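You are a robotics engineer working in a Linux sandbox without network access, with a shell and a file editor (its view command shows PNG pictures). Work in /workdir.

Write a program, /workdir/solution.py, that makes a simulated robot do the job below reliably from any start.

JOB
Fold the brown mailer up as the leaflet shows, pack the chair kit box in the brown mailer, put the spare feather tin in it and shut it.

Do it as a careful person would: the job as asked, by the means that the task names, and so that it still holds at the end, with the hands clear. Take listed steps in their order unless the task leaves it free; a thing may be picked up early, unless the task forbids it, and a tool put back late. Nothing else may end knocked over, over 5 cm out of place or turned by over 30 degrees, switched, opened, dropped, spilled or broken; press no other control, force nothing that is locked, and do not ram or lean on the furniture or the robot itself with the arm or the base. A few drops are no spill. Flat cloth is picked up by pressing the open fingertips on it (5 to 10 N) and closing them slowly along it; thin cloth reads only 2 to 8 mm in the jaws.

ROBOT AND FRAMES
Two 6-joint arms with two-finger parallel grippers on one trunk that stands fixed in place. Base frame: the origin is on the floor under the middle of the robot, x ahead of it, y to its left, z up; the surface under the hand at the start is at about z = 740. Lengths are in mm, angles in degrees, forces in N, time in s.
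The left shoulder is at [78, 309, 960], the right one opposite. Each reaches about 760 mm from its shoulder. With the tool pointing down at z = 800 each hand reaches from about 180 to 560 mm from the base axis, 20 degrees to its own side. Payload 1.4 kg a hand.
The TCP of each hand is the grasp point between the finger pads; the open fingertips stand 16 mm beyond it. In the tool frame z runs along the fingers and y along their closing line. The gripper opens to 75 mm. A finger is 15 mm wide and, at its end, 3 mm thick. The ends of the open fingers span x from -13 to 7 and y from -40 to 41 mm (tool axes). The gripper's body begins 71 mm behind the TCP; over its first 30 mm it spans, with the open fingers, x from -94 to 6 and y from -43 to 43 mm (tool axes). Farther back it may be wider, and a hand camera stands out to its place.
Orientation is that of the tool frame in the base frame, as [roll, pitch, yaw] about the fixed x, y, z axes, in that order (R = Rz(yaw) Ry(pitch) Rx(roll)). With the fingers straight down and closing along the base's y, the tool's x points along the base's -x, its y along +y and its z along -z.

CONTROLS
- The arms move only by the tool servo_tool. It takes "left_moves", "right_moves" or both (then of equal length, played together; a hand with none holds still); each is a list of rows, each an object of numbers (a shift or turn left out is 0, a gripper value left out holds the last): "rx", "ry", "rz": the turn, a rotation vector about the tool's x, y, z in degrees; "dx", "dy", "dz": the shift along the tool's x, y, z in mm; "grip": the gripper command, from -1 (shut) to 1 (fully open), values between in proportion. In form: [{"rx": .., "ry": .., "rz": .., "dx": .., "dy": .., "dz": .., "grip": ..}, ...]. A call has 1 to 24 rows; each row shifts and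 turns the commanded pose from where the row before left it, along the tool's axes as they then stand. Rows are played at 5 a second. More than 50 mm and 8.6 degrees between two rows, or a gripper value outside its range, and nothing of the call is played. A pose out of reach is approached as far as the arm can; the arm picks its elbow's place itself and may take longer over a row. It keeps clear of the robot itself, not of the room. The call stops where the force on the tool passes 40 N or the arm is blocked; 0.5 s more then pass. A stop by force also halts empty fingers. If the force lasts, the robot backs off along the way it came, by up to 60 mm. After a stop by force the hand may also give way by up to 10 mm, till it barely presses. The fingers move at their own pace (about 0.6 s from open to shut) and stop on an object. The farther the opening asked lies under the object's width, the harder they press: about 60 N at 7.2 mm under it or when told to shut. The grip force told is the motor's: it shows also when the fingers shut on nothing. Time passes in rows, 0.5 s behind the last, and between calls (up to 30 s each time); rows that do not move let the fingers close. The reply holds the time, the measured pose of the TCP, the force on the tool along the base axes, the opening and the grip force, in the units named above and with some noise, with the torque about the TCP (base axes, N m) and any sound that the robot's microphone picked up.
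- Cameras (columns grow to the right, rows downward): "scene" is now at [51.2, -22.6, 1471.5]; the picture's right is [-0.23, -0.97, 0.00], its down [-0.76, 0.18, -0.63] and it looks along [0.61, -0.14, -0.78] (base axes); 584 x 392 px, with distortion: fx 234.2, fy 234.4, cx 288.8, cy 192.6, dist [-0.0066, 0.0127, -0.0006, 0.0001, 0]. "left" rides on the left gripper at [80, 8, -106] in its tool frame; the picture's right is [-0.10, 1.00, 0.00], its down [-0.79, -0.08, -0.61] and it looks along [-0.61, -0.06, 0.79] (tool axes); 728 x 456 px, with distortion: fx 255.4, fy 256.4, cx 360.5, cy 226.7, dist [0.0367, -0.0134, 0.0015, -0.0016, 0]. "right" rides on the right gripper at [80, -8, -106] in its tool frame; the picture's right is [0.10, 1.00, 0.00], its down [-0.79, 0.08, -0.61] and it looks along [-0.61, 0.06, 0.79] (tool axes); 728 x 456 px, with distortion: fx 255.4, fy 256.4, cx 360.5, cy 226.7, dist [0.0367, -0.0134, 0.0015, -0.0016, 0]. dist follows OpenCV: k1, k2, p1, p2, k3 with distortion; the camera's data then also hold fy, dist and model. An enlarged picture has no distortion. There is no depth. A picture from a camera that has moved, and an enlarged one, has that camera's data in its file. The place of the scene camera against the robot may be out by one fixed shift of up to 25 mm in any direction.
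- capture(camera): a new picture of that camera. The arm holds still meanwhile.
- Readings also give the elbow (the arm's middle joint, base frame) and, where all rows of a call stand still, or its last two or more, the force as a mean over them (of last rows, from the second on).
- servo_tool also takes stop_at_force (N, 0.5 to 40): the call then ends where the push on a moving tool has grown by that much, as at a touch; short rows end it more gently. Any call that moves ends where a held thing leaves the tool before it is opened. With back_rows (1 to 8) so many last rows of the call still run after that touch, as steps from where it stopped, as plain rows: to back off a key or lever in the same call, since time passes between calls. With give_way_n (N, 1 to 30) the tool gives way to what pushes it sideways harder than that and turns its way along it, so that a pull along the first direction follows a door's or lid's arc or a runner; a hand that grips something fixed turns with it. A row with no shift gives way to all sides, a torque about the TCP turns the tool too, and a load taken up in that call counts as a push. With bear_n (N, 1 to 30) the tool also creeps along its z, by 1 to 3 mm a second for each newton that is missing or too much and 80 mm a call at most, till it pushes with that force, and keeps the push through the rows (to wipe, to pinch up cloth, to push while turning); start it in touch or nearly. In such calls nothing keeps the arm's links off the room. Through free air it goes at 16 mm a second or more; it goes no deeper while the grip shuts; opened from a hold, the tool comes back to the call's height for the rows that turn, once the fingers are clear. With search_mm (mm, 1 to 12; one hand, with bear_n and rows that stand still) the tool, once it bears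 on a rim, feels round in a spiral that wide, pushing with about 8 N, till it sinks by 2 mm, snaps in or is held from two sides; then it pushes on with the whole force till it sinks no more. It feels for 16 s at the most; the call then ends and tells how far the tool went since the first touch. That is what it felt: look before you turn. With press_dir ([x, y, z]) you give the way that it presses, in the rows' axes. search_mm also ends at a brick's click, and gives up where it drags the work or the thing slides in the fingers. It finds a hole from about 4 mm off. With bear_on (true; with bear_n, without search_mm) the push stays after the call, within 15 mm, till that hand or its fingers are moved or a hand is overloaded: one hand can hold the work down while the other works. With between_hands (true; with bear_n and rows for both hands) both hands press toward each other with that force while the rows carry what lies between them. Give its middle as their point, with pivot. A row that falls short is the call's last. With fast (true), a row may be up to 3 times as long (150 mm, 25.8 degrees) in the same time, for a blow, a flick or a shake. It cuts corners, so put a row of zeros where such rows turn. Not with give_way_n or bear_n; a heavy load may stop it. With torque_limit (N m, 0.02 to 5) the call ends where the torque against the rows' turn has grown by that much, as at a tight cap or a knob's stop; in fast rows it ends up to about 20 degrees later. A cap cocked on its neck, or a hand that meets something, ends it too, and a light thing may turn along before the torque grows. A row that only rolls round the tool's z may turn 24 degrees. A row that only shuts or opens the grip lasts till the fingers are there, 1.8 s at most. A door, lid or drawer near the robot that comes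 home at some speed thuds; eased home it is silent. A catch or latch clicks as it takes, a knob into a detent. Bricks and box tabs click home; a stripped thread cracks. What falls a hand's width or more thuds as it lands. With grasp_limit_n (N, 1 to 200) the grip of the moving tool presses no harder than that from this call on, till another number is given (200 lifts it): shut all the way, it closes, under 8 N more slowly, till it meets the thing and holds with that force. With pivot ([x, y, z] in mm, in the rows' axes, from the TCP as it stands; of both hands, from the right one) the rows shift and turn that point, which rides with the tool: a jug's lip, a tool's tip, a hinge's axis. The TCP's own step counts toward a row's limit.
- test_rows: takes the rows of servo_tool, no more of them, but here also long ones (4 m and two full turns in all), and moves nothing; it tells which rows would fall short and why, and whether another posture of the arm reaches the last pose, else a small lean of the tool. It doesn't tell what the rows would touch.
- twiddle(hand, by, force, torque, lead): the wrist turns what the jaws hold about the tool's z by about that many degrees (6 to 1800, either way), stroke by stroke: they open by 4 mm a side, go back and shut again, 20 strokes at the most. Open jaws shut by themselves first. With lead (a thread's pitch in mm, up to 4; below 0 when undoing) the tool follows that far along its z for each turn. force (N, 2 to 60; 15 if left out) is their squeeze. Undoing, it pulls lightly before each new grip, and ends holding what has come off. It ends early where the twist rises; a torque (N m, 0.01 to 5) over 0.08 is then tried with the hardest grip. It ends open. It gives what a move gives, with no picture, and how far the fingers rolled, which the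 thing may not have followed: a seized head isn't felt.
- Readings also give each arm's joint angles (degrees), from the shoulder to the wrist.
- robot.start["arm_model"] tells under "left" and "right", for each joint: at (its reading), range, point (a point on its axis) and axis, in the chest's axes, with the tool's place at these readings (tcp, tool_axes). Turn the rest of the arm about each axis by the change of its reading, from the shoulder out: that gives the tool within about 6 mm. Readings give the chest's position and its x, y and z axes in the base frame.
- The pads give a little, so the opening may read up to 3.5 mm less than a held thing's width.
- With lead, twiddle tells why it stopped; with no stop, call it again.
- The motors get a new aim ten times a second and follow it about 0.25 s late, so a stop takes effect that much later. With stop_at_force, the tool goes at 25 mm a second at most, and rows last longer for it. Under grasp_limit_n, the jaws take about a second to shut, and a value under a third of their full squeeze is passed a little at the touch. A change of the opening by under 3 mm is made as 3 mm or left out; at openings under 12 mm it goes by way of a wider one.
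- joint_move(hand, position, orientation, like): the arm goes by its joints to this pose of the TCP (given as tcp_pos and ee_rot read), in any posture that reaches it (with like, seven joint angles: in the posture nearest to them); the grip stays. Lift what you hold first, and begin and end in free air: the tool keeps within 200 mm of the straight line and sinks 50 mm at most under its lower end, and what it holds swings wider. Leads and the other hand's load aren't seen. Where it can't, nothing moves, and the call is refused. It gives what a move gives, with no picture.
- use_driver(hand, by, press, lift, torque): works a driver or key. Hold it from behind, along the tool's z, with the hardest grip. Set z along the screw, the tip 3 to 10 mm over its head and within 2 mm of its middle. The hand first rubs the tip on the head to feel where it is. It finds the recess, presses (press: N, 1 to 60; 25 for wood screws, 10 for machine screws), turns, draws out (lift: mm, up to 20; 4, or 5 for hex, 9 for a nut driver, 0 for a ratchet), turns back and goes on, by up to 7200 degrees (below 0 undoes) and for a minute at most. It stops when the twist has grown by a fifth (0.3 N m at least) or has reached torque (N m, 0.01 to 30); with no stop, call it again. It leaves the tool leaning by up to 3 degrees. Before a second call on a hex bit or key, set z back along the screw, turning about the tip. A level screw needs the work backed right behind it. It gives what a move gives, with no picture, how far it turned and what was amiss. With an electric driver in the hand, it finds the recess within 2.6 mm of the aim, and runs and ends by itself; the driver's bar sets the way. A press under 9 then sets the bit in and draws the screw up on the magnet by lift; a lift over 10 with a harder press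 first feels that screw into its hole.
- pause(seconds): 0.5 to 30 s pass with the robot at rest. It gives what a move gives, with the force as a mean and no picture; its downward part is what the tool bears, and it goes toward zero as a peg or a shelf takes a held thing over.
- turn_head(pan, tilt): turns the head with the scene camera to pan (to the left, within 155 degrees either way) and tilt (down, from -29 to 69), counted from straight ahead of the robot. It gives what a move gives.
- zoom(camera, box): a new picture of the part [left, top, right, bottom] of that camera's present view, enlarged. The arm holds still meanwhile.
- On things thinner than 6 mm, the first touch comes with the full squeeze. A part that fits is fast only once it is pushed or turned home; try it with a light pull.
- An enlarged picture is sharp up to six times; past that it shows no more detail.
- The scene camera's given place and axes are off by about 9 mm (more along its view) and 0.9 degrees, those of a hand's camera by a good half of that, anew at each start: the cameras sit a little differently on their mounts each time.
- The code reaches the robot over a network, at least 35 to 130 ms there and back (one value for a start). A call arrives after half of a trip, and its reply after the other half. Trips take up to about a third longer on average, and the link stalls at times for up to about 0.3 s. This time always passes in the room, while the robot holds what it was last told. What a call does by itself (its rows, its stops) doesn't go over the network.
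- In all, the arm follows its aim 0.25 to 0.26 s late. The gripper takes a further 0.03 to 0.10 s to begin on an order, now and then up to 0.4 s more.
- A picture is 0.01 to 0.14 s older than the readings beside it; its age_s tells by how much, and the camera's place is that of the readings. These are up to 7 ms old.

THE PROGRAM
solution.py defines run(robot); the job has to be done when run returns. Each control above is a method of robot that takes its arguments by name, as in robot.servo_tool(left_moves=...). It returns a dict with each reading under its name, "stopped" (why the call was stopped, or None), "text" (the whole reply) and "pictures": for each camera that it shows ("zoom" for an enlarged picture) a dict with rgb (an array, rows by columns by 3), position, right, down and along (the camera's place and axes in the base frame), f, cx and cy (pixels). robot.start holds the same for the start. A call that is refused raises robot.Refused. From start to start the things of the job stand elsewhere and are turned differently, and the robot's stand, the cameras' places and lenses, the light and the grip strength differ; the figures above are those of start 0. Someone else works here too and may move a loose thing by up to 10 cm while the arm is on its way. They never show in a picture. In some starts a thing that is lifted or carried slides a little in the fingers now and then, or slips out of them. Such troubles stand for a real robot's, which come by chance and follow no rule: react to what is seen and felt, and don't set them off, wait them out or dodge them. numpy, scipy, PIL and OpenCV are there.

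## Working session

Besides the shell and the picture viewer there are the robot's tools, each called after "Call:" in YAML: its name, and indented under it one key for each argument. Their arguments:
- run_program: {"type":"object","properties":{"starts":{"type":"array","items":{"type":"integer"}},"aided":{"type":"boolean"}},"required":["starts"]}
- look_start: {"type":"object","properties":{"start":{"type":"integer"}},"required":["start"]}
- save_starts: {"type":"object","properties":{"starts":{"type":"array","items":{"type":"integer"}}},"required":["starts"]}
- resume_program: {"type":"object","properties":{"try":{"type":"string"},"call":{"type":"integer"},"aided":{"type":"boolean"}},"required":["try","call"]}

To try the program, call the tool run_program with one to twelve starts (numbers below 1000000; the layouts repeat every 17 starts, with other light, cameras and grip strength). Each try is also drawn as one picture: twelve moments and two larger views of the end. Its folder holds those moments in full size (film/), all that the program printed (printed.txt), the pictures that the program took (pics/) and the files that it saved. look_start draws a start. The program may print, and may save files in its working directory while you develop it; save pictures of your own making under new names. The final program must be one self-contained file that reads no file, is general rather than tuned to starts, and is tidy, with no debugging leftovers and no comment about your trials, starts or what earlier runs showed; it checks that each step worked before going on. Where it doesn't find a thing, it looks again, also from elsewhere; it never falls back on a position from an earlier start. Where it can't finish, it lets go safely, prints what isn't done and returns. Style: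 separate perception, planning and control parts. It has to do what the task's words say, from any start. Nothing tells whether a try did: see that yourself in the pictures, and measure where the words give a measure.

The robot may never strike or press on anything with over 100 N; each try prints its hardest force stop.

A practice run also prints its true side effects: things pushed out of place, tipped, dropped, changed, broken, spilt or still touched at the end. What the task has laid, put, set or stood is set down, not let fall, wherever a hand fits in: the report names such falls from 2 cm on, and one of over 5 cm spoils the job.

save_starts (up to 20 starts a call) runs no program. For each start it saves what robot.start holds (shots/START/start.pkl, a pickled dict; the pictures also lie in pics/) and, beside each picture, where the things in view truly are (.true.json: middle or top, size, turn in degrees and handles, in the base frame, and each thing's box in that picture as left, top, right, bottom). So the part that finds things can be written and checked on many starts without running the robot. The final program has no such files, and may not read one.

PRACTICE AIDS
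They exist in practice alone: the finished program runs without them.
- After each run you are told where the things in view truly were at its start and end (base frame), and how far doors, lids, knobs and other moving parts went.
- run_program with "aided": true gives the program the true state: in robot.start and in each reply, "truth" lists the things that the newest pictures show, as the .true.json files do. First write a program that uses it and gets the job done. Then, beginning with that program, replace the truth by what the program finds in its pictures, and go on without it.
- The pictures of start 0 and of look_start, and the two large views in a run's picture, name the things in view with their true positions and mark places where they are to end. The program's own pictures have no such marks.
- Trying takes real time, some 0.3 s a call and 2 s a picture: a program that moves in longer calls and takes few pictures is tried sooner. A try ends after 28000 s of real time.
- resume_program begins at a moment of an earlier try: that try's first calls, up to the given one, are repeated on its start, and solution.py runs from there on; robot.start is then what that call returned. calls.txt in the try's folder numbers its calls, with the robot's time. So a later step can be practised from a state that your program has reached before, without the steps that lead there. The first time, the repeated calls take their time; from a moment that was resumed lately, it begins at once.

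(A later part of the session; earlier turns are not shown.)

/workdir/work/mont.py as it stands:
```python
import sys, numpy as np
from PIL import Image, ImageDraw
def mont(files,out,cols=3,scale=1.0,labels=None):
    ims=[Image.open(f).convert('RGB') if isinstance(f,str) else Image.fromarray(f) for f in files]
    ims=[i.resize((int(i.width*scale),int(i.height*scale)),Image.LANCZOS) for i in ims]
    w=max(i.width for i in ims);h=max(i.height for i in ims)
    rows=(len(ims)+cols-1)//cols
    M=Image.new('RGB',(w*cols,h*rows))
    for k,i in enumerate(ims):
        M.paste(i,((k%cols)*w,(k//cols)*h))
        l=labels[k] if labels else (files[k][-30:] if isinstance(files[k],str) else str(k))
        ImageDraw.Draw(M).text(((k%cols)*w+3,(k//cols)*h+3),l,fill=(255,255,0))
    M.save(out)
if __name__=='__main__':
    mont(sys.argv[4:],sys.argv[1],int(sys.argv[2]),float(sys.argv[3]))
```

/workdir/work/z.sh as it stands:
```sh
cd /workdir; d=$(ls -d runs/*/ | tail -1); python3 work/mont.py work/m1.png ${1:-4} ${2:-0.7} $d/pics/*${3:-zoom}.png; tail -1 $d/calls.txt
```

Call:
resume_program:
  try: "090_start5"
  call: 413
  aided: true

```text
start 5: the program ran to its end; ended at 608 s after 32 calls; force stops 0; side effects: none; picture: runs/091_start5/film.png
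truly, at the start (base frame, mm): brown mailer middle [333.0, -86.0, 741.0], turned -104.0 degrees; chair kit box middle [415.0, 236.0, 751.0], turned 153.0 degrees; brown mailer inside top [337.0, -87.0, 743.0], turned -104.0 degrees; spare feather tin middle [224.0, 109.0, 749.0], turned 68.0 degrees; brown mailer front wall middle [252.0, -66.0, 741.0], turned to 0.0 degrees (shut 90.0, open 0.0); brown mailer back wall middle [415.0, -107.0, 741.0], turned to -0.0 degrees (shut 90.0, open 0.0); brown mailer left inner wall middle [384.0, 114.0, 741.0], turned to -0.0 degrees (shut 90.0, open 0.0); brown mailer right outer wall middle [300.0, -218.0, 741.0], turned to -0.0 degrees (shut 90.0, open 0.0); brown mailer right front ear middle [223.0, -185.0, 741.0], turned to -0.0 degrees (shut 90.0, open 0.0); brown mailer right back ear middle [383.0, -225.0, 741.0], turned to 0.0 degrees (shut 90.0, open 0.0); brown mailer left wall top middle [375.0, 81.0, 741.0], turned to -0.0 degrees (shut 90.0, open 0.0); brown mailer right wall top middle [291.0, -253.0, 741.0], turned to -0.0 degrees (shut 90.0, open 0.0); brown mailer left outer wall middle [366.0, 46.0, 741.0], turned to -0.0 degrees (shut 90.0, open 0.0); brown mailer left front ear middle [283.0, 53.0, 741.0], turned to -0.0 degrees (shut 90.0, open 0.0); brown mailer left back ear middle [443.0, 13.0, 741.0], turned to 0.0 degrees (shut 90.0, open 0.0); brown mailer lid middle [495.0, -127.0, 741.0], turned to -0.0 degrees (shut 90.0, open 0.0)
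truly, at the end (base frame, mm): brown mailer middle [343.0, -49.0, 741.0], turned -73.0 degrees; chair kit box middle [349.0, -74.0, 754.0], turned 107.0 degrees; brown mailer lid middle [343.0, -49.0, 804.0], turned to 91.5 degrees (shut 90.0, open 0.0); brown mailer front wall middle [293.0, -64.0, 774.0], turned to 89.2 degrees (shut 90.0, open 0.0); brown mailer tuck flap middle [296.0, -64.0, 773.0], turned to 88.1 degrees (shut 90.0, open 0.0); brown mailer left wall top middle [313.0, 47.0, 807.0], turned to 82.7 degrees (shut 90.0, open 0.0); brown mailer right wall top middle [372.0, -145.0, 807.0], turned to 82.4 degrees (shut 90.0, open 0.0); brown mailer left lid wing middle [318.0, 35.0, 781.0], turned to 100.3 degrees (shut 90.0, open 0.0); brown mailer left front ear middle [285.0, 38.0, 773.0], turned to 89.4 degrees (shut 90.0, open 0.0); brown mailer right lid wing middle [370.0, -133.0, 781.0], turned to 100.2 degrees (shut 90.0, open 0.0); brown mailer left inner wall middle [314.0, 43.0, 776.0], turned to 96.7 degrees (shut 90.0, open 0.0); brown mailer back wall middle [391.0, -34.0, 774.0], turned to 91.2 degrees (shut 90.0, open 0.0); brown mailer left outer wall middle [312.0, 50.0, 774.0], turned to 89.6 degrees (shut 90.0, open 0.0); brown mailer right inner wall middle [371.0, -141.0, 776.0], turned to 96.9 degrees (shut 90.0, open 0.0); brown mailer right outer wall middle [373.0, -148.0, 774.0], turned to 89.6 degrees (shut 90.0, open 0.0); brown mailer right back ear middle [399.0, -137.0, 772.0], turned to 89.5 degrees (shut 90.0, open 0.0)
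truly, parts that move: brown mailer front wall turns from 90 (shut) to 0 (open) degrees: 0 at the start, 0 to 91.2 on the way, 89.2 at the end; brown mailer back wall turns from 90 (shut) to 0 (open) degrees: -0 at the start, -0 to 91.2 on the way, 91.2 at the end; brown mailer left inner wall turns from 90 (shut) to 0 (open) degrees: -0 at the start, -0 to 97 on the way, 96.7 at the end; brown mailer right outer wall turns from 90 (shut) to 0 (open) degrees: -0 at the start, -0 to 89.7 on the way, 89.6 at the end; brown mailer right front ear turns from 90 (shut) to 0 (open) degrees: -0 at the start, -0 to 89.5 on the way, 89.5 at the end; brown mailer right back ear turns from 90 (shut) to 0 (open) degrees: 0 at the start, 0 to 89.5 on the way, 89.5 at the end; brown mailer left wall top turns from 90 (shut) to 0 (open) degrees: -0 at the start, -0 to 82.7 on the way, 82.7 at the end; brown mailer right wall top turns from 90 (shut) to 0 (open) degrees: -0 at the start, -0 to 83.6 on the way, 82.4 at the end
s M[370.0, -91.0, 741.0] -73.0 t0 lwt=82 lfe=90 liw=97 fw=91 low=90 llwg=100 l=-24 bw=88 lbe=-79 tf=67 rwt=82 rfe=90 riw=97
 l tip [-51.3  50.7  29.7] cmd [-57.4  71.5  10.6] F [0.2 0.  9.1] w 2.2 []
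end M[340.0, -50.0, 741.0] -73.0 t0 lwt=83 lfe=90 fw=90 liw=97 low=90 llwg=100 l=-24 bw=88 tf=67 lbe=-79 rwt=82 rfe=90 rlwg=100
 l tip [ 42.4   3.5 157.9] cmd [ 39.4   5.1 149.1] F [ 1.7 -1.3  4.1] w 43.2 []
g0 M[340.0, -50.0, 741.0] -73.0 t0 tf=108 l=2 llwg=100 rlwg=100 bw=91 lwt=83 rwt=82 liw=97 lbe=-79 fw=90 low=90 rbe=90
 l tip [ -1.8   1.4 131.9] cmd [ -7.8  11.3 117.3] F [ 0.5 -0.7  7.3] w 35.6 []
g1 M[341.0, -50.0, 741.0] -73.0 t0 tf=115 l=27 llwg=100 rlwg=100 lwt=83 fw=90 bw=91 rwt=82 liw=97 low=90 lfe=90 riw=97
 l tip [-24.6   1.3  97.2] cmd [-27.3  13.2  82.7] F [-0.7  0.7  4. ] w 36.0 []
g2 M[342.0, -50.0, 741.0] -73.0 t0 tf=115 l=57 fw=90 llwg=100 lwt=83 rlwg=100 bw=91 liw=97 rwt=82 low=90 riw=97 rfe=90 row=90
 l tip [-29.4   0.8  79.9] cmd [-31.6  11.8  68.6] F [-0.7  0.7  4.4] w 35.6 []
g3 M[343.0, -51.0, 741.0] -73.0 t0 tf=113 l=70 fw=90 llwg=100 lwt=83 bw=91 rlwg=100 liw=97 low=90 rwt=82 rfe=90 riw=97 row=90
 l tip [-46.4   5.6  66.6] cmd [-56.7  20.   52.4] F [0.5 3.1 4. ] w 74.9 []
g4 M[344.0, -49.0, 741.0] -73.0 t0 tf=100 fw=90 l=78 llwg=100 lwt=83 liw=97 low=90 bw=91 rlwg=100 rfe=90 rwt=82 riw=97 row=90
 l tip [-48.8   6.6  56.7] cmd [-64.4  29.3  32.6] F [-3.4  5.6 11.5] w 74.5 []
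g5 M[343.0, -49.0, 741.0] -73.0 t0 fw=89 tf=88 l=92 llwg=100 lwt=83 liw=97 low=90 bw=91 rlwg=100 rfe=90 rwt=82 riw=97 row=90
 l tip [-50.1   7.5  55.8] cmd [-71.2  60.7   7.3] F [-3.7  3.1 17.9] w 74.9 []
press M[343.0, -49.0, 741.0] -73.0 t0 fw=89 tf=88 l=92 llwg=100 lwt=83 liw=97 low=90 bw=91 rlwg=100 rfe=90 rwt=82 riw=97 row=90
off M[343.0, -49.0, 741.0] -73.0 t0 l=92 fw=89 tf=88 lwt=83 rwt=82 llwg=100 lfe=89 rlwg=100 liw=97 bw=91 rfe=90 low=90 riw=97
```

```bash
cd /workdir; bash work/z.sh 4 0.7
```

```text
445 607.8 s zoom
```

View /workdir/work/m1.png

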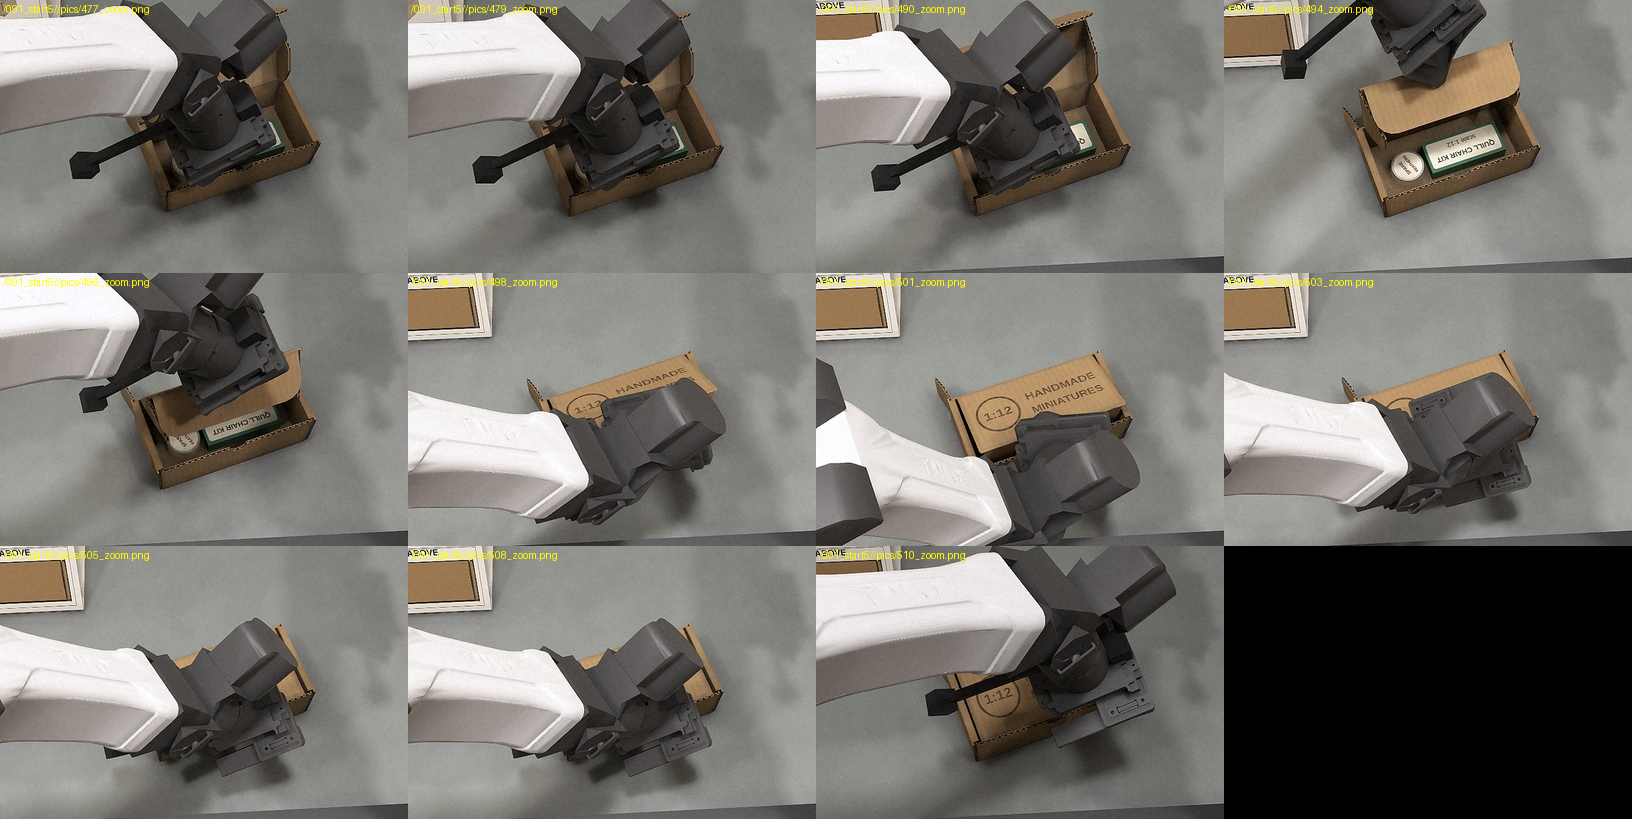

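```bash
cd /workdir; for n in 040 042 047 049 052 056 063 065 068 071 072 076 077 080 085 089; do echo "=== $n"; awk '/^def run\(robot\)/{f=1} f' runs/${n}_*/solution.py | cut -c1-420; done
```

```text
=== 040
def run(robot):
    B=Bot2(robot,M5);h='right';R=tool(0,0,0)
    B.jm(h,[0,0,30],R,grip=1)
    for W,d in ((5,[60,-20,0]),(12,[30,-60,0])):
        d=np.array(d);truthM(B,cam=h);B.mv(h,[[0,0,10]]);dz=depth(B,h,[0,0,3],R,W);B.mv(h,[[0,0,3-dz]],step=5);B.rep(h)
        B.mv(h,[d+[0,0,3-dz]],step=10);B.rep(h);B.shot(h);B.ang(W)
        t=B.tip(h)[0];B.mv(h,[t*[1,1,0]+3*Z,t+20*Z]);B.rep(h)
    truthM(B,cam=h)
    B.mv(h,[[-66,-195,30]],grip=-1)
    B.mv(h,[[-66,-195,8]]);B.mv(h,[[-66,-195,-3]],step=4);B.rep(h)
    for u in (-40,-20,0):
        B.mv(h,[[u,-195,-3]],step=8);B.rep(h);B.shot(h);B.ang(u)
    B.mv(h,[[-15,-195,0],[-15,-195,40]]);truthM(B,cam=h)
    B.save()
=== 042
def run(robot):
    B=Bot2(robot,M5);B.restore('040');h='right';truthM(B,cam=h)
    crack(B,h,[-116.4,-35,0],X,tool(90,0,0),[22,42]);truthM(B,cam=h)
    R=rot(Y,-10)@tool(90,20,0);B.pt[h]=TIP;v=-45;c=[-51.5,v,1.5]
    B.mv(h,[([-116,v,70],R)],grip=-1)
    bear(B,'left',[25,70,3],tool(-90,25,0),F=(-2,-3,0));B.rep('left');print(B.r['time_s'])
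    B.mv(h,[[-117,v,40],[-116,v,12]]);B.rep('left');B.shot(h);B.ang()
    for A in ([22,26,32,40,50],[60,70,80,90],[100,110,120,130],[140,150,160,170],[180,190,200]):
        sweep(B,h,c,-X,R,A,lap=16);B.rep(h);B.shot(h);B.ang(A[-1])
    B.look('down');B.rep('left')
    B.mv(h,[[-5,v,30],[-20,v,60],[-50,v,90]],step=15);B.shot(h);B.ang('rel')
    wait(B,h,20);B.look('later')
    B.save()
=== 047
def run(robot):
    B=Bot2(robot,M5);B.restore('042');h='right';truthM(B,cam=h)
    R0=tool(90,10,0);C=[-51.5,-35,0];phi=18
    for k in range(5):
        a=min(42,75-5-65*cosd(phi));w0=min(75,a+65*cosd(phi)+12)
        s=65*sind(phi);b=np.degrees(np.arcsin(min(1,(s+a*sind(45))/65)))
        if phi>55: keys=[[(0,85)],[(25,115)],[(45,135)],[(45,165)]]
        elif b>48: keys=[[(0,round(phi+3)),(45,round(45+b))],[(45,135)],[(45,160)]]
        else: keys=[[(0,round(phi+3))],[(45,round(45+b))]]
        print('pass',phi,a,b)
        phi=fold_over(B,h,C,X,R0,a,w0,keys);updM(B);B.save()
        if phi>84:break
    B.look('end');B.save()
=== 049
def run(robot):
    B=Bot2(robot,M5);B.restore('047');h='right';truthM(B,cam=h)
    fold_over(B,h,[-51.5,-35,0],X,tool(90,10,0),44,75,[[(0,85),(22,112),(32,135)],[(32,162)]],under=8);updM(B)
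    B.pt[h]=TIP;Rr=tool(62,64,90)
    B.mv(h,[[0,-180,120]],grip=-1,grasp_limit_n=200);B.jm(h,[125,-185,70],Rr);B.mv(h,[[130,-175,22]])
    L='left';Rl=tool(-90,20);u=-51.5-45*cosd(ang(B,'front wall'))
    B.jm(L,[u,65,130],Rl,grip=gval(55));B.mv(L,[[u,45,32]]);wait(B,L,5,-1,grasp_limit_n=40);B.rep(L,'clamp')
    Q=rot(Y,-20);c=np.array([-51.5,0,0]);B.mv(L,[(c+Q@([u,45,32]-c)+50*Z,Q@Rl)],step=12,turn=4);B.look('lifted')
    B.mv(h,[[168,-100,14]],step=15);B.look('rod')
    B.mv(L,[([u,45,32],Rl)],step=12,turn=4);wait(B,L,3,gval(55));B.mv(L,[[u,60,110]]);B.look('set')
    hold(B,L,[0,15,3],tool(-90,30),W=20);B.rep(L,'hold');B.look('held');B.save()
    for grp in ([(14,120,-95,62,66,1.5),(25,122,-85,66,72,2),(40,125,-80,70,76,2)],[(55,125,-75,72,76,2),(70,125,-72,72,72,2),(86,125,-70,72,68,2)]):
        B.play({h:fposes(B,h,[(lidpt(a,r,v),tool(az,tl,90),F*lidn(a)) for a,r,v,az,tl,F in grp],12)});B.rep(h);B.look(grp[-1][0])
    B.mv(h,[lidpt(60,125,-75),lidpt(35,125,-80)]);B.look('back');B.save()
=== 052
def run(robot):
    B=Bot2(robot,M5);B.restore('049');h='right';B.M=(np.array([389,-132,740.]),rot(Z,-4));L='left';Rl=tool(-90,20);u=-62.9
    B.mv(h,[[150,-230,60]])
    B.mv(L,[[u,45,50]]);B.M=(np.array([342,-140,740.]),rot(Z,0));B.mv(L,[([u,45,50],Rl)],step=15)
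    Q=rot(X,-17)@rot(Y,-12);c=np.array([-51.5,45,0]);B.mv(L,[(c+Q@([u,45,32]-c)+70*Z+8*X,Q@Rl)],step=14,turn=4)
    tip,R,F=rod(*ROD[0]);tip[2]=16;z=unit(R[:,2]*[1,1,0])
    B.mv(h,[(tip-90*z+25*Z,R),tip-70*z]);B.look('lifted');B.mv(h,[tip],step=15);B.look('rod')
    B.mv(L,[([u+6,45,36],Rl)],step=12,turn=4);wait(B,L,3,gval(55));B.mv(L,[[u,60,110]]);B.look('set');updM(B)
    hold(B,L,[-18,20,3],tool(-90,22),W=20);B.rep(L,'hold');B.look('held');updM(B);B.save()
    if ang(B,'back wall')<4: return
    for grp in (ROD[:3],ROD[3:5]):
        B.play({h:fposes(B,h,[rod(*k) for k in grp],14)});B.rep(h);B.look(grp[-1][0])
    B.play({h:fposes(B,h,[rod(*k[:-1],0) for k in ROD[3:1:-1]+[(36,)+ROD[1][1:]]],20)});B.look('back');B.save()
    unhold(B,L,90);B.look('free');updM(B);B.mv(L,[[0,158,100]]);hold(B,L,[0,158,3],tool(-90,24,-90),W=22);B.rep(L,'hold');B.save()
    for grp in (ROD[2:5],ROD[5:8],ROD[8:]):
        B.play({h:fposes(B,h,[rod(*k) for k in grp],14)});B.rep(h);B.look(grp[-1][0])
    B.play({h:fposes(B,h,[rod(*k[:-1],0) for k in ROD[:3:-1]+[(62,)+ROD[3][1:]]],25)});t,R=B.tip(h);B.mv(h,[t-90*R[:,2]]);B.look('back');B.save()
=== 056
def run(robot):
    B=Bot2(robot,M5);B.restore('053');h='right';L='left';B.M=(np.array([339,-145,740.]),rot(Z,0));B.look('held')
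    for n,T in(('rfe',FEAR),('rbe',BEAR)):
        A=angs(B);P=earpath(n,A,T)
        p,R,F=P[0]
        travel(B,h,p-30*R[:,2],R);B.mv(h,[p]);B.look('start');B.save()
        for grp in (P[1:4],P[4:6],P[6:]):
            B.play({h:fposes(B,h,grp,10)});B.rep(h);B.look('ear')
        P=earpath(n,A,T,0)
        B.play({h:fposes(B,h,P[-2:1:-1],15)});t,R=B.tip(h,True);B.mv(h,[t-70*R[:,2]]);B.look('back');B.save()
=== 063
def run(robot):
    B=Bot2(robot,M5);B.restore('056');h='right';L='left';B.M=(np.array([339,-146,740.]),rot(Z,0));B.look('held')
    unhold(B,L,90);Rl=tool(-90,20);clamp_front(B,L,45,Rl);B.look('clamped');p=B.tip(L,True)[0];W=B.M[0]+B.M[1]@p;Rl=B.M[1]@Rl;updM(B);p=B.M[1].T@(W-B.M[0]);Rl=B.M[1].T@Rl
    Q=rot(X,-3.5);c=np.array([0,230,0]);B.mv(L,[(c+Q@(p-c)+3*Z,Q@Rl)],step=6,turn=2);B.look('tipped');B.save()
    R=siderot(-1,58,12);travel(B,h,[-8,-262,24],R);B.mv(h,[[-8,-256,9],[-8,-221,9]],step=9);B.rep(h,'in')
    B.play({L:fposes(B,L,[(p,Rl,0*Z),(p-2*Z,Rl,-6*Z)],5)});B.rep(L);B.look('down');B.save()
    roll_side(B,h,-1,SIDEK,25)
    wait(B,h,5,-1,grasp_limit_n=40);B.rep(h);B.look('shut');B.save()
    wait(B,h,4,gval(30));B.look('open');t,R=B.tip(h,True);B.mv(h,[t-70*R[:,2]]);B.look('free');B.save()
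=== 065
def run(robot):
    B=Bot2(robot,M5);B.restore('052');h='right';L='left';B.M=(np.array([340,-144,740.]),rot(Z,1))
    def key(a,r,F):
        R=tool(88,36,90);p,m=pushpt(dict(bw=a),'bw',(51.5+r,-55),R);return p,R,F*m
    for k in((150,78,4),(158,68,6),(166,62,8),(172,60,11)):
        B.play({h:fposes(B,h,[key(*k)],8)});B.rep(h);B.look(k[0]);B.save()
    wait(B,h,10);B.look('held')
    B.play({h:fposes(B,h,[key(160,66,0),key(140,85,0)]+[rod(*k[:-1],0) for k in ROD[7:3:-1]+[(72,)+ROD[3][1:]]],25)});t,R=B.tip(h);B.mv(h,[t-90*R[:,2]]);B.look('back');B.save()
    robot.pause(seconds=10);B.look('10s')
=== 068
def run(robot):
    B=Bot2(robot,M5);B.restore('067');h='right';L='left';B.M=(np.array([333,-147,740.]),rot(Z,-1));B.look('held')
    for n,T in(('rbe',BEAR),):
        A=angs(B);P=earpath(n,A,T)
        p,R,F=P[0]
        travel(B,h,p-30*R[:,2],R);B.mv(h,[p]);B.look('start');B.save()
        for g in (P[1:2],P[2:4],P[4:]):
            B.play({h:fposes(B,h,g,10)});B.rep(h);B.look('ear')
        robot.pause(seconds=5)
        P=earpath(n,A,T,[0]*9)
        B.play({h:fposes(B,h,P[-2:2:-1],15)});t,R=B.tip(h,True);B.mv(h,[t-70*R[:,2]]);B.look('back');B.save()
    A=angs(B);R=tool(110,40,130)
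    P=[pushpt(dict(A,bw=a),'bw',(101.5,-88),R) for a in (A['bw']-18,A['bw'],88,96)]
    travel(B,h,P[0][0]-30*R[:,2],R);B.mv(h,[P[0][0]]);B.look('start')
    B.play({h:fposes(B,h,[(p,R,2*m) for p,m in P[1:]],6)});B.look('reset');robot.pause(seconds=3)
    B.mv(h,[P[1][0],P[0][0],P[0][0]-50*R[:,2]],step=12);B.look('back');B.save()
    p=np.array([-51.5,45,32.]);Rl=tool(-90,20)
    Q=rot(X,-3.5);c=np.array([0,230,0]);B.mv(L,[(c+Q@(p-c)+3*Z,Q@Rl)],step=6,turn=2);B.look('tipped');B.save()
    R=siderot(-1,58,12);travel(B,h,[-8,-262,24],R);B.mv(h,[[-8,-256,9],[-8,-221,9]],step=9);B.rep(h,'in')
    B.play({L:fposes(B,L,[(p,Rl,0*Z),(p-2*Z,Rl,-6*Z)],5)});B.rep(L);B.look('down');B.save()
    roll_side(B,h,-1,SIDEK,15)
    wait(B,h,5,-1,grasp_limit_n=25);B.rep(h);B.look('shut');B.save()
    wait(B,h,4,gval(30));B.look('open');t,R=B.tip(h,True);B.mv(h,[t-70*R[:,2]]);B.look('free');B.save()
=== 071
def run(robot):
    B=Bot2(robot,M5);B.restore('065');h='right';L='left';B.M=(np.array([339,-145,740.]),rot(Z,1));B.look('held')
    unhold(B,L,90);Rl=tool(-90,26);B.pt[L]=TIP;travel(B,L,[-66,62,85],Rl,70);B.mv(L,[[-66,62,30]],step=14);playg(B,L,B.path(L,[[-52,62,32]],3),[gval(w) for w in np.linspace(60,20,9)]);wait(B,L,5,-1,grasp_limit_n=40);B.rep(L,'clamp');B.look('clamped')
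    p=np.array([-51.5,62,32.]);B.mv(L,[p+[32,0,0]],step=8);B.look('moved');p=p+[32,0,0];W=B.M[0]+B.M[1]@p;Rl=B.M[1]@Rl;updM(B);p=B.M[1].T@(W-B.M[0]);Rl=B.M[1].T@Rl;print(p)
    B.play({L:fposes(B,L,[(p,Rl,0*Z),(p-2*Z,Rl,-6*Z)],5)});B.save()
    for n,T in(('rfe',FEAR),('rbe',BEAR)):
        A=angs(B);T=[(A[n]-22,)+T[0][1:]]+T[1:];P=earpath(n,A,T)
        q,R,F=P[0]
        travel(B,h,q-30*R[:,2],R);B.mv(h,[q]);B.look('start');B.save()
        B.play({h:fposes(B,h,P[1:],10)});B.rep(h);robot.pause(seconds=5);B.look('ear')
        P=earpath(n,A,T,[0]*9)
        B.play({h:fposes(B,h,P[-2:2:-1],15)});t,R=B.tip(h,True);B.mv(h,[t-70*R[:,2]]);B.look('back');B.save()
    A=angs(B);R=tool(110,40,130)
    P=[pushpt(dict(A,bw=a),'bw',(101.5,-88),R) for a in (A['bw']-18,A['bw'],88,98)]
    travel(B,h,P[0][0]-30*R[:,2],R);B.mv(h,[P[0][0]])
    B.play({h:fposes(B,h,[(q,R,2*m) for q,m in P[1:]],6)});B.look('reset')
    B.mv(h,[P[1][0],P[0][0],P[0][0]-50*R[:,2]],step=12);B.look('back');B.save()
    Q=rot(X,-3);c=np.array([0,230,0]);B.mv(L,[(c+Q@(p-c)+2*Z,Q@Rl)],step=5,turn=1);B.look('tipped');B.save()
    R=siderot(-1,58,12);travel(B,h,[-8,-262,24],R);B.mv(h,[[-8,-256,9],[-8,-221,9]],step=9);B.rep(h,'in')
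    B.play({L:fposes(B,L,[(p,Rl,0*Z),(p-2*Z,Rl,-6*Z)],4)});B.rep(L);B.look('down');updM(B);B.save()
    roll_side(B,h,-1,SIDEK,15)
    wait(B,h,5,-1,grasp_limit_n=25);B.rep(h);B.look('shut');B.save()
    wait(B,h,4,gval(40));B.look('open');B.save()
=== 072
def run(robot):
    B=Bot2(robot,M5);B.restore('071');h='right';L='left';B.M=(np.array([368,-147,740.]),rot(Z,1));B.look('held')
    p=np.array([-50,63,33.]);Rl=tool(-90,26);B.pt[L]=TIP
    for n,T in(('rfe',FEAR),('rbe',BEAR)):
        A=angs(B);T=[(A.get(n,0)-22,)+T[0][1:]]+T[1:];P=earpath(n,A,T)
        q,R,F=P[0]
        travel(B,h,q-30*R[:,2],R);B.mv(h,[q]);B.look('start');B.save()
        B.play({h:fposes(B,h,P[1:],10)});B.rep(h);robot.pause(seconds=5);B.look('ear')
        P=earpath(n,A,T,[0]*9)
        B.play({h:fposes(B,h,P[-2:2:-1],15)});t,R=B.tip(h,True);B.mv(h,[t-70*R[:,2]]);B.look('back');B.save()
    A=angs(B);R=tool(110,40,130)
    P=[pushpt(dict(A,bw=a),'bw',(101.5,-88),R) for a in (A['bw']-18,A['bw'],88,98)]
    travel(B,h,P[0][0]-30*R[:,2],R);B.mv(h,[P[0][0]])
    B.play({h:fposes(B,h,[(q,R,2*m) for q,m in P[1:]],6)});B.look('reset')
    B.mv(h,[P[1][0],P[0][0],P[0][0]-50*R[:,2]],step=12);B.look('back');B.save()
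    Q=rot(X,-3);c=np.array([0,230,0]);B.mv(L,[(c+Q@(p-c)+2*Z,Q@Rl)],step=5,turn=1);B.look('tipped');B.save()
    R=siderot(-1,58,12);travel(B,h,[-8,-262,24],R);B.mv(h,[[-8,-256,9],[-8,-221,9]],step=9);B.rep(h,'in')
    B.play({L:fposes(B,L,[(p,Rl,0*Z),(p-2*Z,Rl,-6*Z)],4)});B.rep(L);B.look('down');updM(B);B.save()
    roll_side(B,h,-1,SIDEK,15)
    wait(B,h,5,-1,grasp_limit_n=25);B.rep(h);B.look('shut');B.save()
    wait(B,h,4,gval(40));B.look('open');B.save()
=== 076
def run(robot):
    B=Bot2(robot,M5);B.restore('075');h='right';L='left';B.M=(np.array([371,-136,740.]),rot(Z,2));B.look('held')
    wait(B,h,4,-1,grasp_limit_n=22);B.rep(h);B.look('sq g%.0f'%B.r[h+'_gripper_force'])
    c=np.array([0,-104.8,66.6]);p=np.array([3,-100,15.]);R=siderot(-1,0,36)
    for lam in (5,10,15,20):
        Q=rot(X,-lam);w=9.4+52*sind(lam)
        B.mv(h,[(c+Q@(p+[0,(w-9.4)/2,0]-c),Q@R)],turn=2,grip=gval(w-6));wait(B,h,2);B.rep(h);B.look('%d g%.0f R%s'%(lam,B.r[h+'_gripper_force'],rvec(B.tip(h)[1]@R.T)));B.save()
    B.mv(h,[(p+[0,8,0],R)],grip=gval(45));B.look('open');B.save()
=== 077
def run(robot):
    B=Bot2(robot,M5);B.restore('076');h='right';L='left';B.M=(np.array([371,-136,740.]),rot(Z,3));B.look('held')
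    Rr=siderot(-1,0,34);p=np.array([-6,-100,32.]);B.mv(h,[(p,Rr)]);wait(B,h,5,-1,grasp_limit_n=40);B.rep(h)
    wait(B,L,3,gval(30));t,R=B.tip(L,True);B.mv(L,[t-60*R[:,2]]);B.look('free')
    B.play({h:fposes(B,h,[(p,Rr,0*Z),(p-2*Z,Rr,-6*Z)],5)})
    fold_ear(B,L,'lfe',LFEAR);fold_ear(B,L,'lbe',BEAR)
    Q=rot(X,4);c=np.array([0,-104,0]);B.mv(h,[(c+Q@(p-c)+8*Z,Q@Rr)],step=5,turn=1);B.look('tipped');B.save()
    R=siderot(1,58,12);travel(B,L,[-8,262,24],R);B.mv(L,[[-8,256,9],[-8,221,9]],step=9);B.rep(L,'in')
    B.play({h:fposes(B,h,[(p,Rr,0*Z),(p-2*Z,Rr,-6*Z)],4)});B.rep(h);B.look('down');updM(B);B.save()
    roll_side(B,L,1,SIDEK,15);lock_side(B,L,1)
=== 080
def run(robot):
    B=Bot2(robot,M5);B.restore('077');h='right';L='left';B.M=(np.array([373,-140,740.]),rot(Z,2));B.known=dict(BOX,lbe=-81,rwg=16)
    t,R=B.tip(L,True);B.mv(L,[t-75*R[:,2]]);B.look('up')
    p,R=tuckpose(0,0);travel(B,L,p-60*R[:,2],R,40);B.mv(L,[p],step=15);wait(B,L,4,-1,grasp_limit_n=30);B.rep(L);B.look('clamp');B.save()
    for k in ((-15,20),(-30,45)),((-45,75),(-55,100)),((-60,120),(-62,135)):
        B.mv(L,[tuckpose(*a) for a in k],step=12,turn=5);B.rep(L);B.rep(h);B.look(str(k[-1]))
    robot.pause(seconds=4)
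    B.mv(L,[tuckpose(*a) for a in ((-52,110),(-35,80))],step=12,turn=5);wait(B,L,3,gval(45));B.look('open')
    t,R=B.tip(L,True);B.mv(L,[t-70*R[:,2]]);B.look('off');B.save()
=== 085
def run(robot):
    B=Bot2(robot,M5);B.restore('080');h='right';L='left';B.M=(np.array([376,-141,740.]),rot(Z,1));B.known=dict(BOX,lbe=-81,rwg=16,tf=74,l=-24,bw=87)
    B.look('s');park(B,L);carry(B,h,(362,-84),17)
    drop_wall(B,h);park(B,h);B.look('s');updM(B)
    B.truth=B.truth+[dict(name='chair kit box',centre=[415,236,751],yaw=153)]
    pack(B,L,'chair kit box',(0,-24),46,20)
    B.truth=B.truth+[dict(name='spare feather tin',centre=[224,109,749],yaw=0)]
    pack(B,L,'spare feather tin',(0,56),45,15)
    park(B,L);B.look('packed');updM(B);print([t for t in B.truth if 'kit' in t['name'] or 'tin' in t['name']])
    grab_wall(B,h);B.look('h');updM(B);fold_wing(B,L);grab_wall(B,L);drop_wall(B,h);B.look('swap');updM(B);fold_wing(B,h)
    drop_wall(B,L);park(B,L);B.look('end');B.save()
=== 089
def run(robot):
    B=Bot2(robot,M5);B.restore('085');h='right';L='left';B.M=(np.array([360,-84,740.]),rot(Z,17));B.known=dict(BOX,lbe=-81,rwg=16,tf=74,l=-24,bw=87)
    B.look('s')
    B.truth=B.truth+[dict(name='spare feather tin',centre=[224,109,749],yaw=0)]
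    pack(B,L,'spare feather tin',(0,56),45,15,0)
    park(B,L);B.look('packed');updM(B);print([t for t in B.truth if 'kit' in t['name'] or 'tin' in t['name']])
    grab_wall(B,h);B.look('h');updM(B);fold_wing(B,L);grab_wall(B,L);drop_wall(B,h);B.look('swap');updM(B);fold_wing(B,h)
    drop_wall(B,L);park(B,L);B.look('end');B.save()
```

```bash
cd /workdir; cat work/vis.py; cat work/plot.py; ls shots/0 shots/0/pics; cat shots/0/pics/000_scene.json; python3 -c "
import json;d=json.load(open('shots/0/pics/000_scene.true.json'))
for t in (d if isinstance(d,list) else d.get('things',d))[:6]: print(t)"
```

```text
from scipy import ndimage as ndi
from scipy.optimize import least_squares
HALF=[(-105.7,0),(-107.1,5.4),(-111,9.4),(-116.4,10.9),(-116.4,100),(-114.5,100),(-113,121.7),(-98.3,146.8),(-59.1,146.8),(-52.8,146.8),(-52.8,168.4),(-48.5,168.4),(-45.7,237.2),(-10,237.2),(-8.2,240.5),(8.2,240.5),(10,237.2),(45.7,237.2),(48.5,168.4),(52.8,168.4),(52.8,146.8),(59.1,146.8),(98.3,146.8),(113,121.7),(114.5,100),(120.4,100),(124.7,110.6),(130.4,119.5),(137.6,128.1),(147.8,137.4),(161.7,147.7),(190.1,147.7),(209.4,92.3),(216.3,92.3),(216.3,87.2),(251.8,87.2),(260.8,85.4),(268.5,80.4),(273.5,72.8),(275.3,63.9)]
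OUTLINE=np.array(HALF+[(u,-v) for u,v in HALF[:0:-1]])
def edge_samples(poly,step=5,least=9):
    P=[];N=[]
    sgn=np.sign(np.sum(poly[:,0]*np.roll(poly[:,1],-1)-poly[:,1]*np.roll(poly[:,0],-1)))
    for a,b in zip(poly,np.roll(poly,-1,0)):
        l=np.linalg.norm(b-a)
        if l<least: continue
        d=(b-a)/l
        for t in np.linspace(3,l-3,max(2,int(l/step))): P.append(a+d*t);N.append(sgn*np.array([d[1],-d[0]]))
    return np.c_[P,np.zeros(len(P))],np.c_[N,np.zeros(len(P))]
EP,EN=edge_samples(OUTLINE)
def sample(im,px): return cv2.remap(im,px[...,0].astype(np.float32),px[...,1].astype(np.float32),cv2.INTER_LINEAR,borderValue=np.nan)
def brownness(rgb,grey):
    im=rgb.astype(np.float32)/grey.astype(np.float32)
    return im[...,0]-im[...,2],im.mean(2)
def find_edges(F,Lum,px,n,reach):
    ts=np.arange(-reach-4,reach+4.01,.5)
    S=px[:,None]+n[:,None]*ts[None,:,None]
    f=sample(F,S);l=sample(Lum,S);c=f/(l+.05)
    k=6
    score=np.minimum(c[:,:-2*k],.5)-np.maximum(c[:,2*k:],0)
    ok=(c[:,:-2*k]>.25)&(np.abs(c[:,2*k:])<.18)&(l[:,2*k:]>.5*l[:,:-2*k])
    g=(f[:,k-2:-k-2]-f[:,k+2:f.shape[1]-k+2])/(l[:,:-2*k]+.05)
    g=np.nan_to_num(np.where(ok,g,0)); tt=ts[k:-k]
    i=np.argmax(g*(1-.5*np.abs(tt)/(reach+1)),1); j=np.arange(len(px))
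    good=g[j,i]>.08
    hi=f[j,i];lo=f[j,i+2*k]
    seg=np.stack([f[j,i+m] for m in range(2*k+1)],1)
    fr=np.clip((seg-lo[:,None])/(hi-lo+1e-6)[:,None],0,1)
    t=ts[i]+.5*(fr.sum(1)-.5)
    return good&np.isfinite(t),np.nan_to_num(t)
def apply(T,P): return P@T[1].T+T[0]
def fit_pose(pic,T,F,Lum,reaches=(40,25,15,8,4,3),P=EP,N=EN):
    for reach in reaches:
        W=apply(T,P);front=(W-pic['position'])@pic['along']>.35*np.linalg.norm(W-pic['position'],axis=1)
        px=project(pic,W);n=project(pic,apply(T,P+N))-px;tg=project(pic,apply(T,P+np.cross(N,Z)))-px
        m=np.c_[tg[:,1],-tg[:,0]];m/=np.linalg.norm(m,axis=1)[:,None];m*=np.sign((m*n).sum(1))[:,None]
        good,t=find_edges(F,Lum,px,m,reach);good&=front
        tgt=(px+m*t[:,None])[good];mg=m[good];c=pic['position']
        def moved(x):
            R=Rot.from_rotvec(np.radians(x[3:])).as_matrix(); return R@(T[0]-c)+c+x[:3],R@T[1]
        def res(x): return np.r_[((project(pic,apply(moved(x),P[good]))-tgt)*mg).sum(1),x*.01*reach]
        s=least_squares(res,np.zeros(6),loss='cauchy',f_scale=max(.5,reach/6));T=moved(s.x)
    e=s.fun[:-6]
    return T,good.sum(),np.median(np.abs(e)),tgt
def table_grey(rgb):
    im=rgb.reshape(-1,3).astype(float);l=im.mean(1);c=(im[:,0]-im[:,2])/(l+1)
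    m=(l>80)&(l<190)&(c<.15)
    return np.median(im[m],0)
import numpy as np,cv2
COL=[(200,0,0),(0,160,0),(0,0,220),(200,0,200),(0,170,170),(170,170,0),(0,0,0),(120,120,120)]
def scatter(sets,title='',size=(620,440)):
    im=np.full((size[1],size[0],3),255,np.uint8);A=np.vstack([np.asarray(s) for s in sets if len(s)]);lo,hi=A.min(0),A.max(0);hi=hi+1e-6
    px=lambda P:np.c_[45+(P[:,0]-lo[0])/(hi[0]-lo[0])*(size[0]-60),size[1]-25-(P[:,1]-lo[1])/(hi[1]-lo[1])*(size[1]-45)].astype(int)
    for k in range(7):
        v=lo+(hi-lo)*k/6;x,y=px(v[None])[0];cv2.line(im,(x,20),(x,size[1]-25),(225,)*3);cv2.line(im,(45,y),(size[0]-15,y),(225,)*3)
        cv2.putText(im,'%.4g'%v[0],(x-15,size[1]-8),0,.38,(0,0,0));cv2.putText(im,'%.4g'%v[1],(2,y+4),0,.38,(0,0,0))
    for s,c in zip(sets,COL*9):
        if len(s):
            for p in px(np.asarray(s,float)):cv2.circle(im,tuple(map(int,p)),2,c[::-1],-1)
    cv2.putText(im,title,(50,14),0,.45,(0,0,0));return im
def save(ims,cols=2,name='/workdir/work/m1.png'):
    ims=ims+[ims[0]*0]*(-len(ims)%cols);cv2.imwrite(name,np.vstack([np.hstack(ims[i:i+cols]) for i in range(0,len(ims),cols)]))
shots/0:
pics
start.pkl

shots/0/pics:
000_left.json
000_left.png
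000_left.true.json
000_right.json
000_right.png
000_right.true.json
000_scene.json
000_scene.png
000_scene.true.json
{"position": [51.2, -22.6, 1471.5], "right": [-0.2267, -0.974, 0.0], "down": [-0.7567, 0.1761, -0.6296], "along": [0.6132, -0.1427, -0.7769], "f": 234.2, "cx": 288.8, "cy": 192.6, "fy": 234.4, "dist": [-0.0066, 0.0127, -0.0006, 0.0001, 0], "model": "radial", "age_s": 0.032}{'name': 'brown mailer', 'centre': [408.0, -193.0, 741.0], 'size': [206.0, 103.0, 3.0], 'yaw': -100.0, 'tilt': 0, 'foot_top_z': [740.0, 743.0], 'box': [283, 224, 346, 255]}
{'name': 'chair kit box', 'centre': [512.0, 184.0, 751.0], 'size': [105.0, 46.0, 22.0], 'yaw': -18.0, 'tilt': 0, 'foot_top_z': [740.0, 762.0], 'box': [188, 220, 213, 251]}
{'name': 'brown mailer inside', 'top': [412.0, -193.0, 743.0], 'size': [162.0, 76.0], 'yaw': -100.0}
{'name': 'spare feather tin', 'centre': [347.0, 88.0, 749.0], 'size': [45.0, 45.0, 19.0], 'yaw': -21.0, 'tilt': 0, 'foot_top_z': [740.0, 759.0], 'box': [225, 266, 241, 283]}
{'name': 'brown mailer front wall', 'centre': [326.0, -178.0, 741.0], 'moves': 'turns', 'axis': [0.18, 0.98, 0.0], 'pivot': [358.0, -184.0, 741.0], 'now': 0.0, 'shut_open': [90.0, 0.0], 'box': [286, 251, 350, 275]}
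{'name': 'brown mailer right front ear', 'centre': [306.0, -299.0, 741.0], 'handles': [[306.0, -316.0, 741.0]], 'moves': 'turns', 'axis': [-0.98, 0.18, 0.0], 'pivot': [307.0, -276.0, 741.0], 'now': -0.0, 'shut_open': [90.0, 0.0], 'box': [345, 251, 363, 270]}
```

View /workdir/start0/pics/000_scene.png

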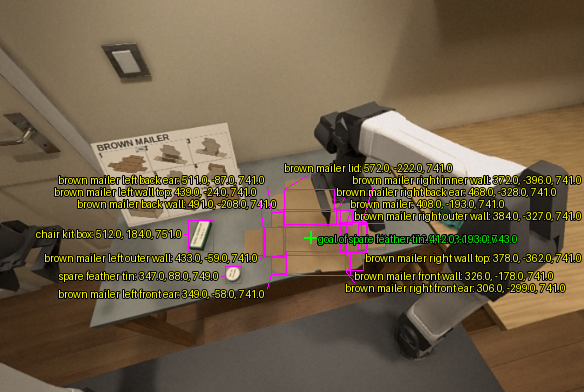

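```bash
cd /workdir; python3 work/mont.py work/m2.png 4 0.8 $(for i in 0 1 2 3 4 5 6 7 8 9 10 11 12 13 14 15 16; do echo shots/$i/pics/000_scene.png; done); cat work/mont.py; ls runs | head -12; awk '/^def run\(robot\)/{f=1} f' runs/005_*/solution.py
```

```text
import sys, numpy as np
from PIL import Image, ImageDraw
def mont(files,out,cols=3,scale=1.0,labels=None):
    ims=[Image.open(f).convert('RGB') if isinstance(f,str) else Image.fromarray(f) for f in files]
    ims=[i.resize((int(i.width*scale),int(i.height*scale)),Image.LANCZOS) for i in ims]
    w=max(i.width for i in ims);h=max(i.height for i in ims)
    rows=(len(ims)+cols-1)//cols
    M=Image.new('RGB',(w*cols,h*rows))
    for k,i in enumerate(ims):
        M.paste(i,((k%cols)*w,(k//cols)*h))
        l=labels[k] if labels else (files[k][-30:] if isinstance(files[k],str) else str(k))
        ImageDraw.Draw(M).text(((k%cols)*w+3,(k//cols)*h+3),l,fill=(255,255,0))
    M.save(out)
if __name__=='__main__':
    mont(sys.argv[4:],sys.argv[1],int(sys.argv[2]),float(sys.argv[3]))
002_start11
003_start5
004_start5
005_start5
006_start5
007_start5
008_start5
009_start5
010_start5
011_start5
012_start5
013_start5
def run(robot):
    B=Bot(robot)
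    B.go('right',[250,-520,1000.],DOWN)
    h='left'
    robot.turn_head(pan=0,tilt=45)
    sc=B.shot('scene')
    p=sc['position']+sc['along']*420
    B.gojoint(h,p,frame([0,-1,0],sc['down']),grip=-1)
    c=project(sc,p+[0,60,30])[0]
    B.shot('scene',[c[0]-90,c[1]-60,c[0]+90,c[1]+60],'side')
    B.gojoint(h,[250,520,1000.],DOWN,grip=1)
    robot.turn_head(pan=-15,tilt=65)
    sc=B.shot('scene')
    Rm=rot(Z,-14);c0=np.array([333,-86,743.])
    c=project(sc,c0+Rm@[80,0,0])[0]
    B.shot('scene',[c[0]-120,c[1]-80,c[0]+120,c[1]+80],'all')
    for u,v in [(0,130),(0,-130),(150,80),(150,-80)]:
        c=project(sc,c0+Rm@[u,v,0])[0]
        B.shot('scene',[c[0]-69,c[1]-46,c[0]+69,c[1]+46],'part')
    rng=np.random.default_rng(0)
    for h in ['right','left']:
        n=0
        while n<22:
            tilt=rng.uniform(0,55);az=rng.uniform(0,360);roll=rng.uniform(-180,180)
            R=rot([np.cos(np.radians(az)),np.sin(np.radians(az)),0],tilt)@rot(Z,roll)@DOWN
            p=c0+[rng.uniform(-90,120),rng.uniform(-150,120),rng.uniform(90,200)]
            cam=p+R@[80,0,-106];al=R@[-.61,0,.79]
            if margin(h,p,R)<8 or al[2]>-.75 or cam[2]<p[2] or cam[0]<200: continue
            g=cam+al*(743-cam[2])/al[2]
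            if np.linalg.norm(g-c0-[50,0,0])>130: continue
            if n:
                B.go(h,B.cmd[h][0]+[0,0,40])
            B.gojoint(h,p+[0,0,40],R); B.go(h,p); B.play({h:[B.cmd[h]]}); B.shot(h,tag='cal'); n+=1
        B.go(h,B.cmd[h][0]+[0,0,60])
        B.gojoint(h,[250,520*SIDE[h],1000.],DOWN)
    B.save()
```

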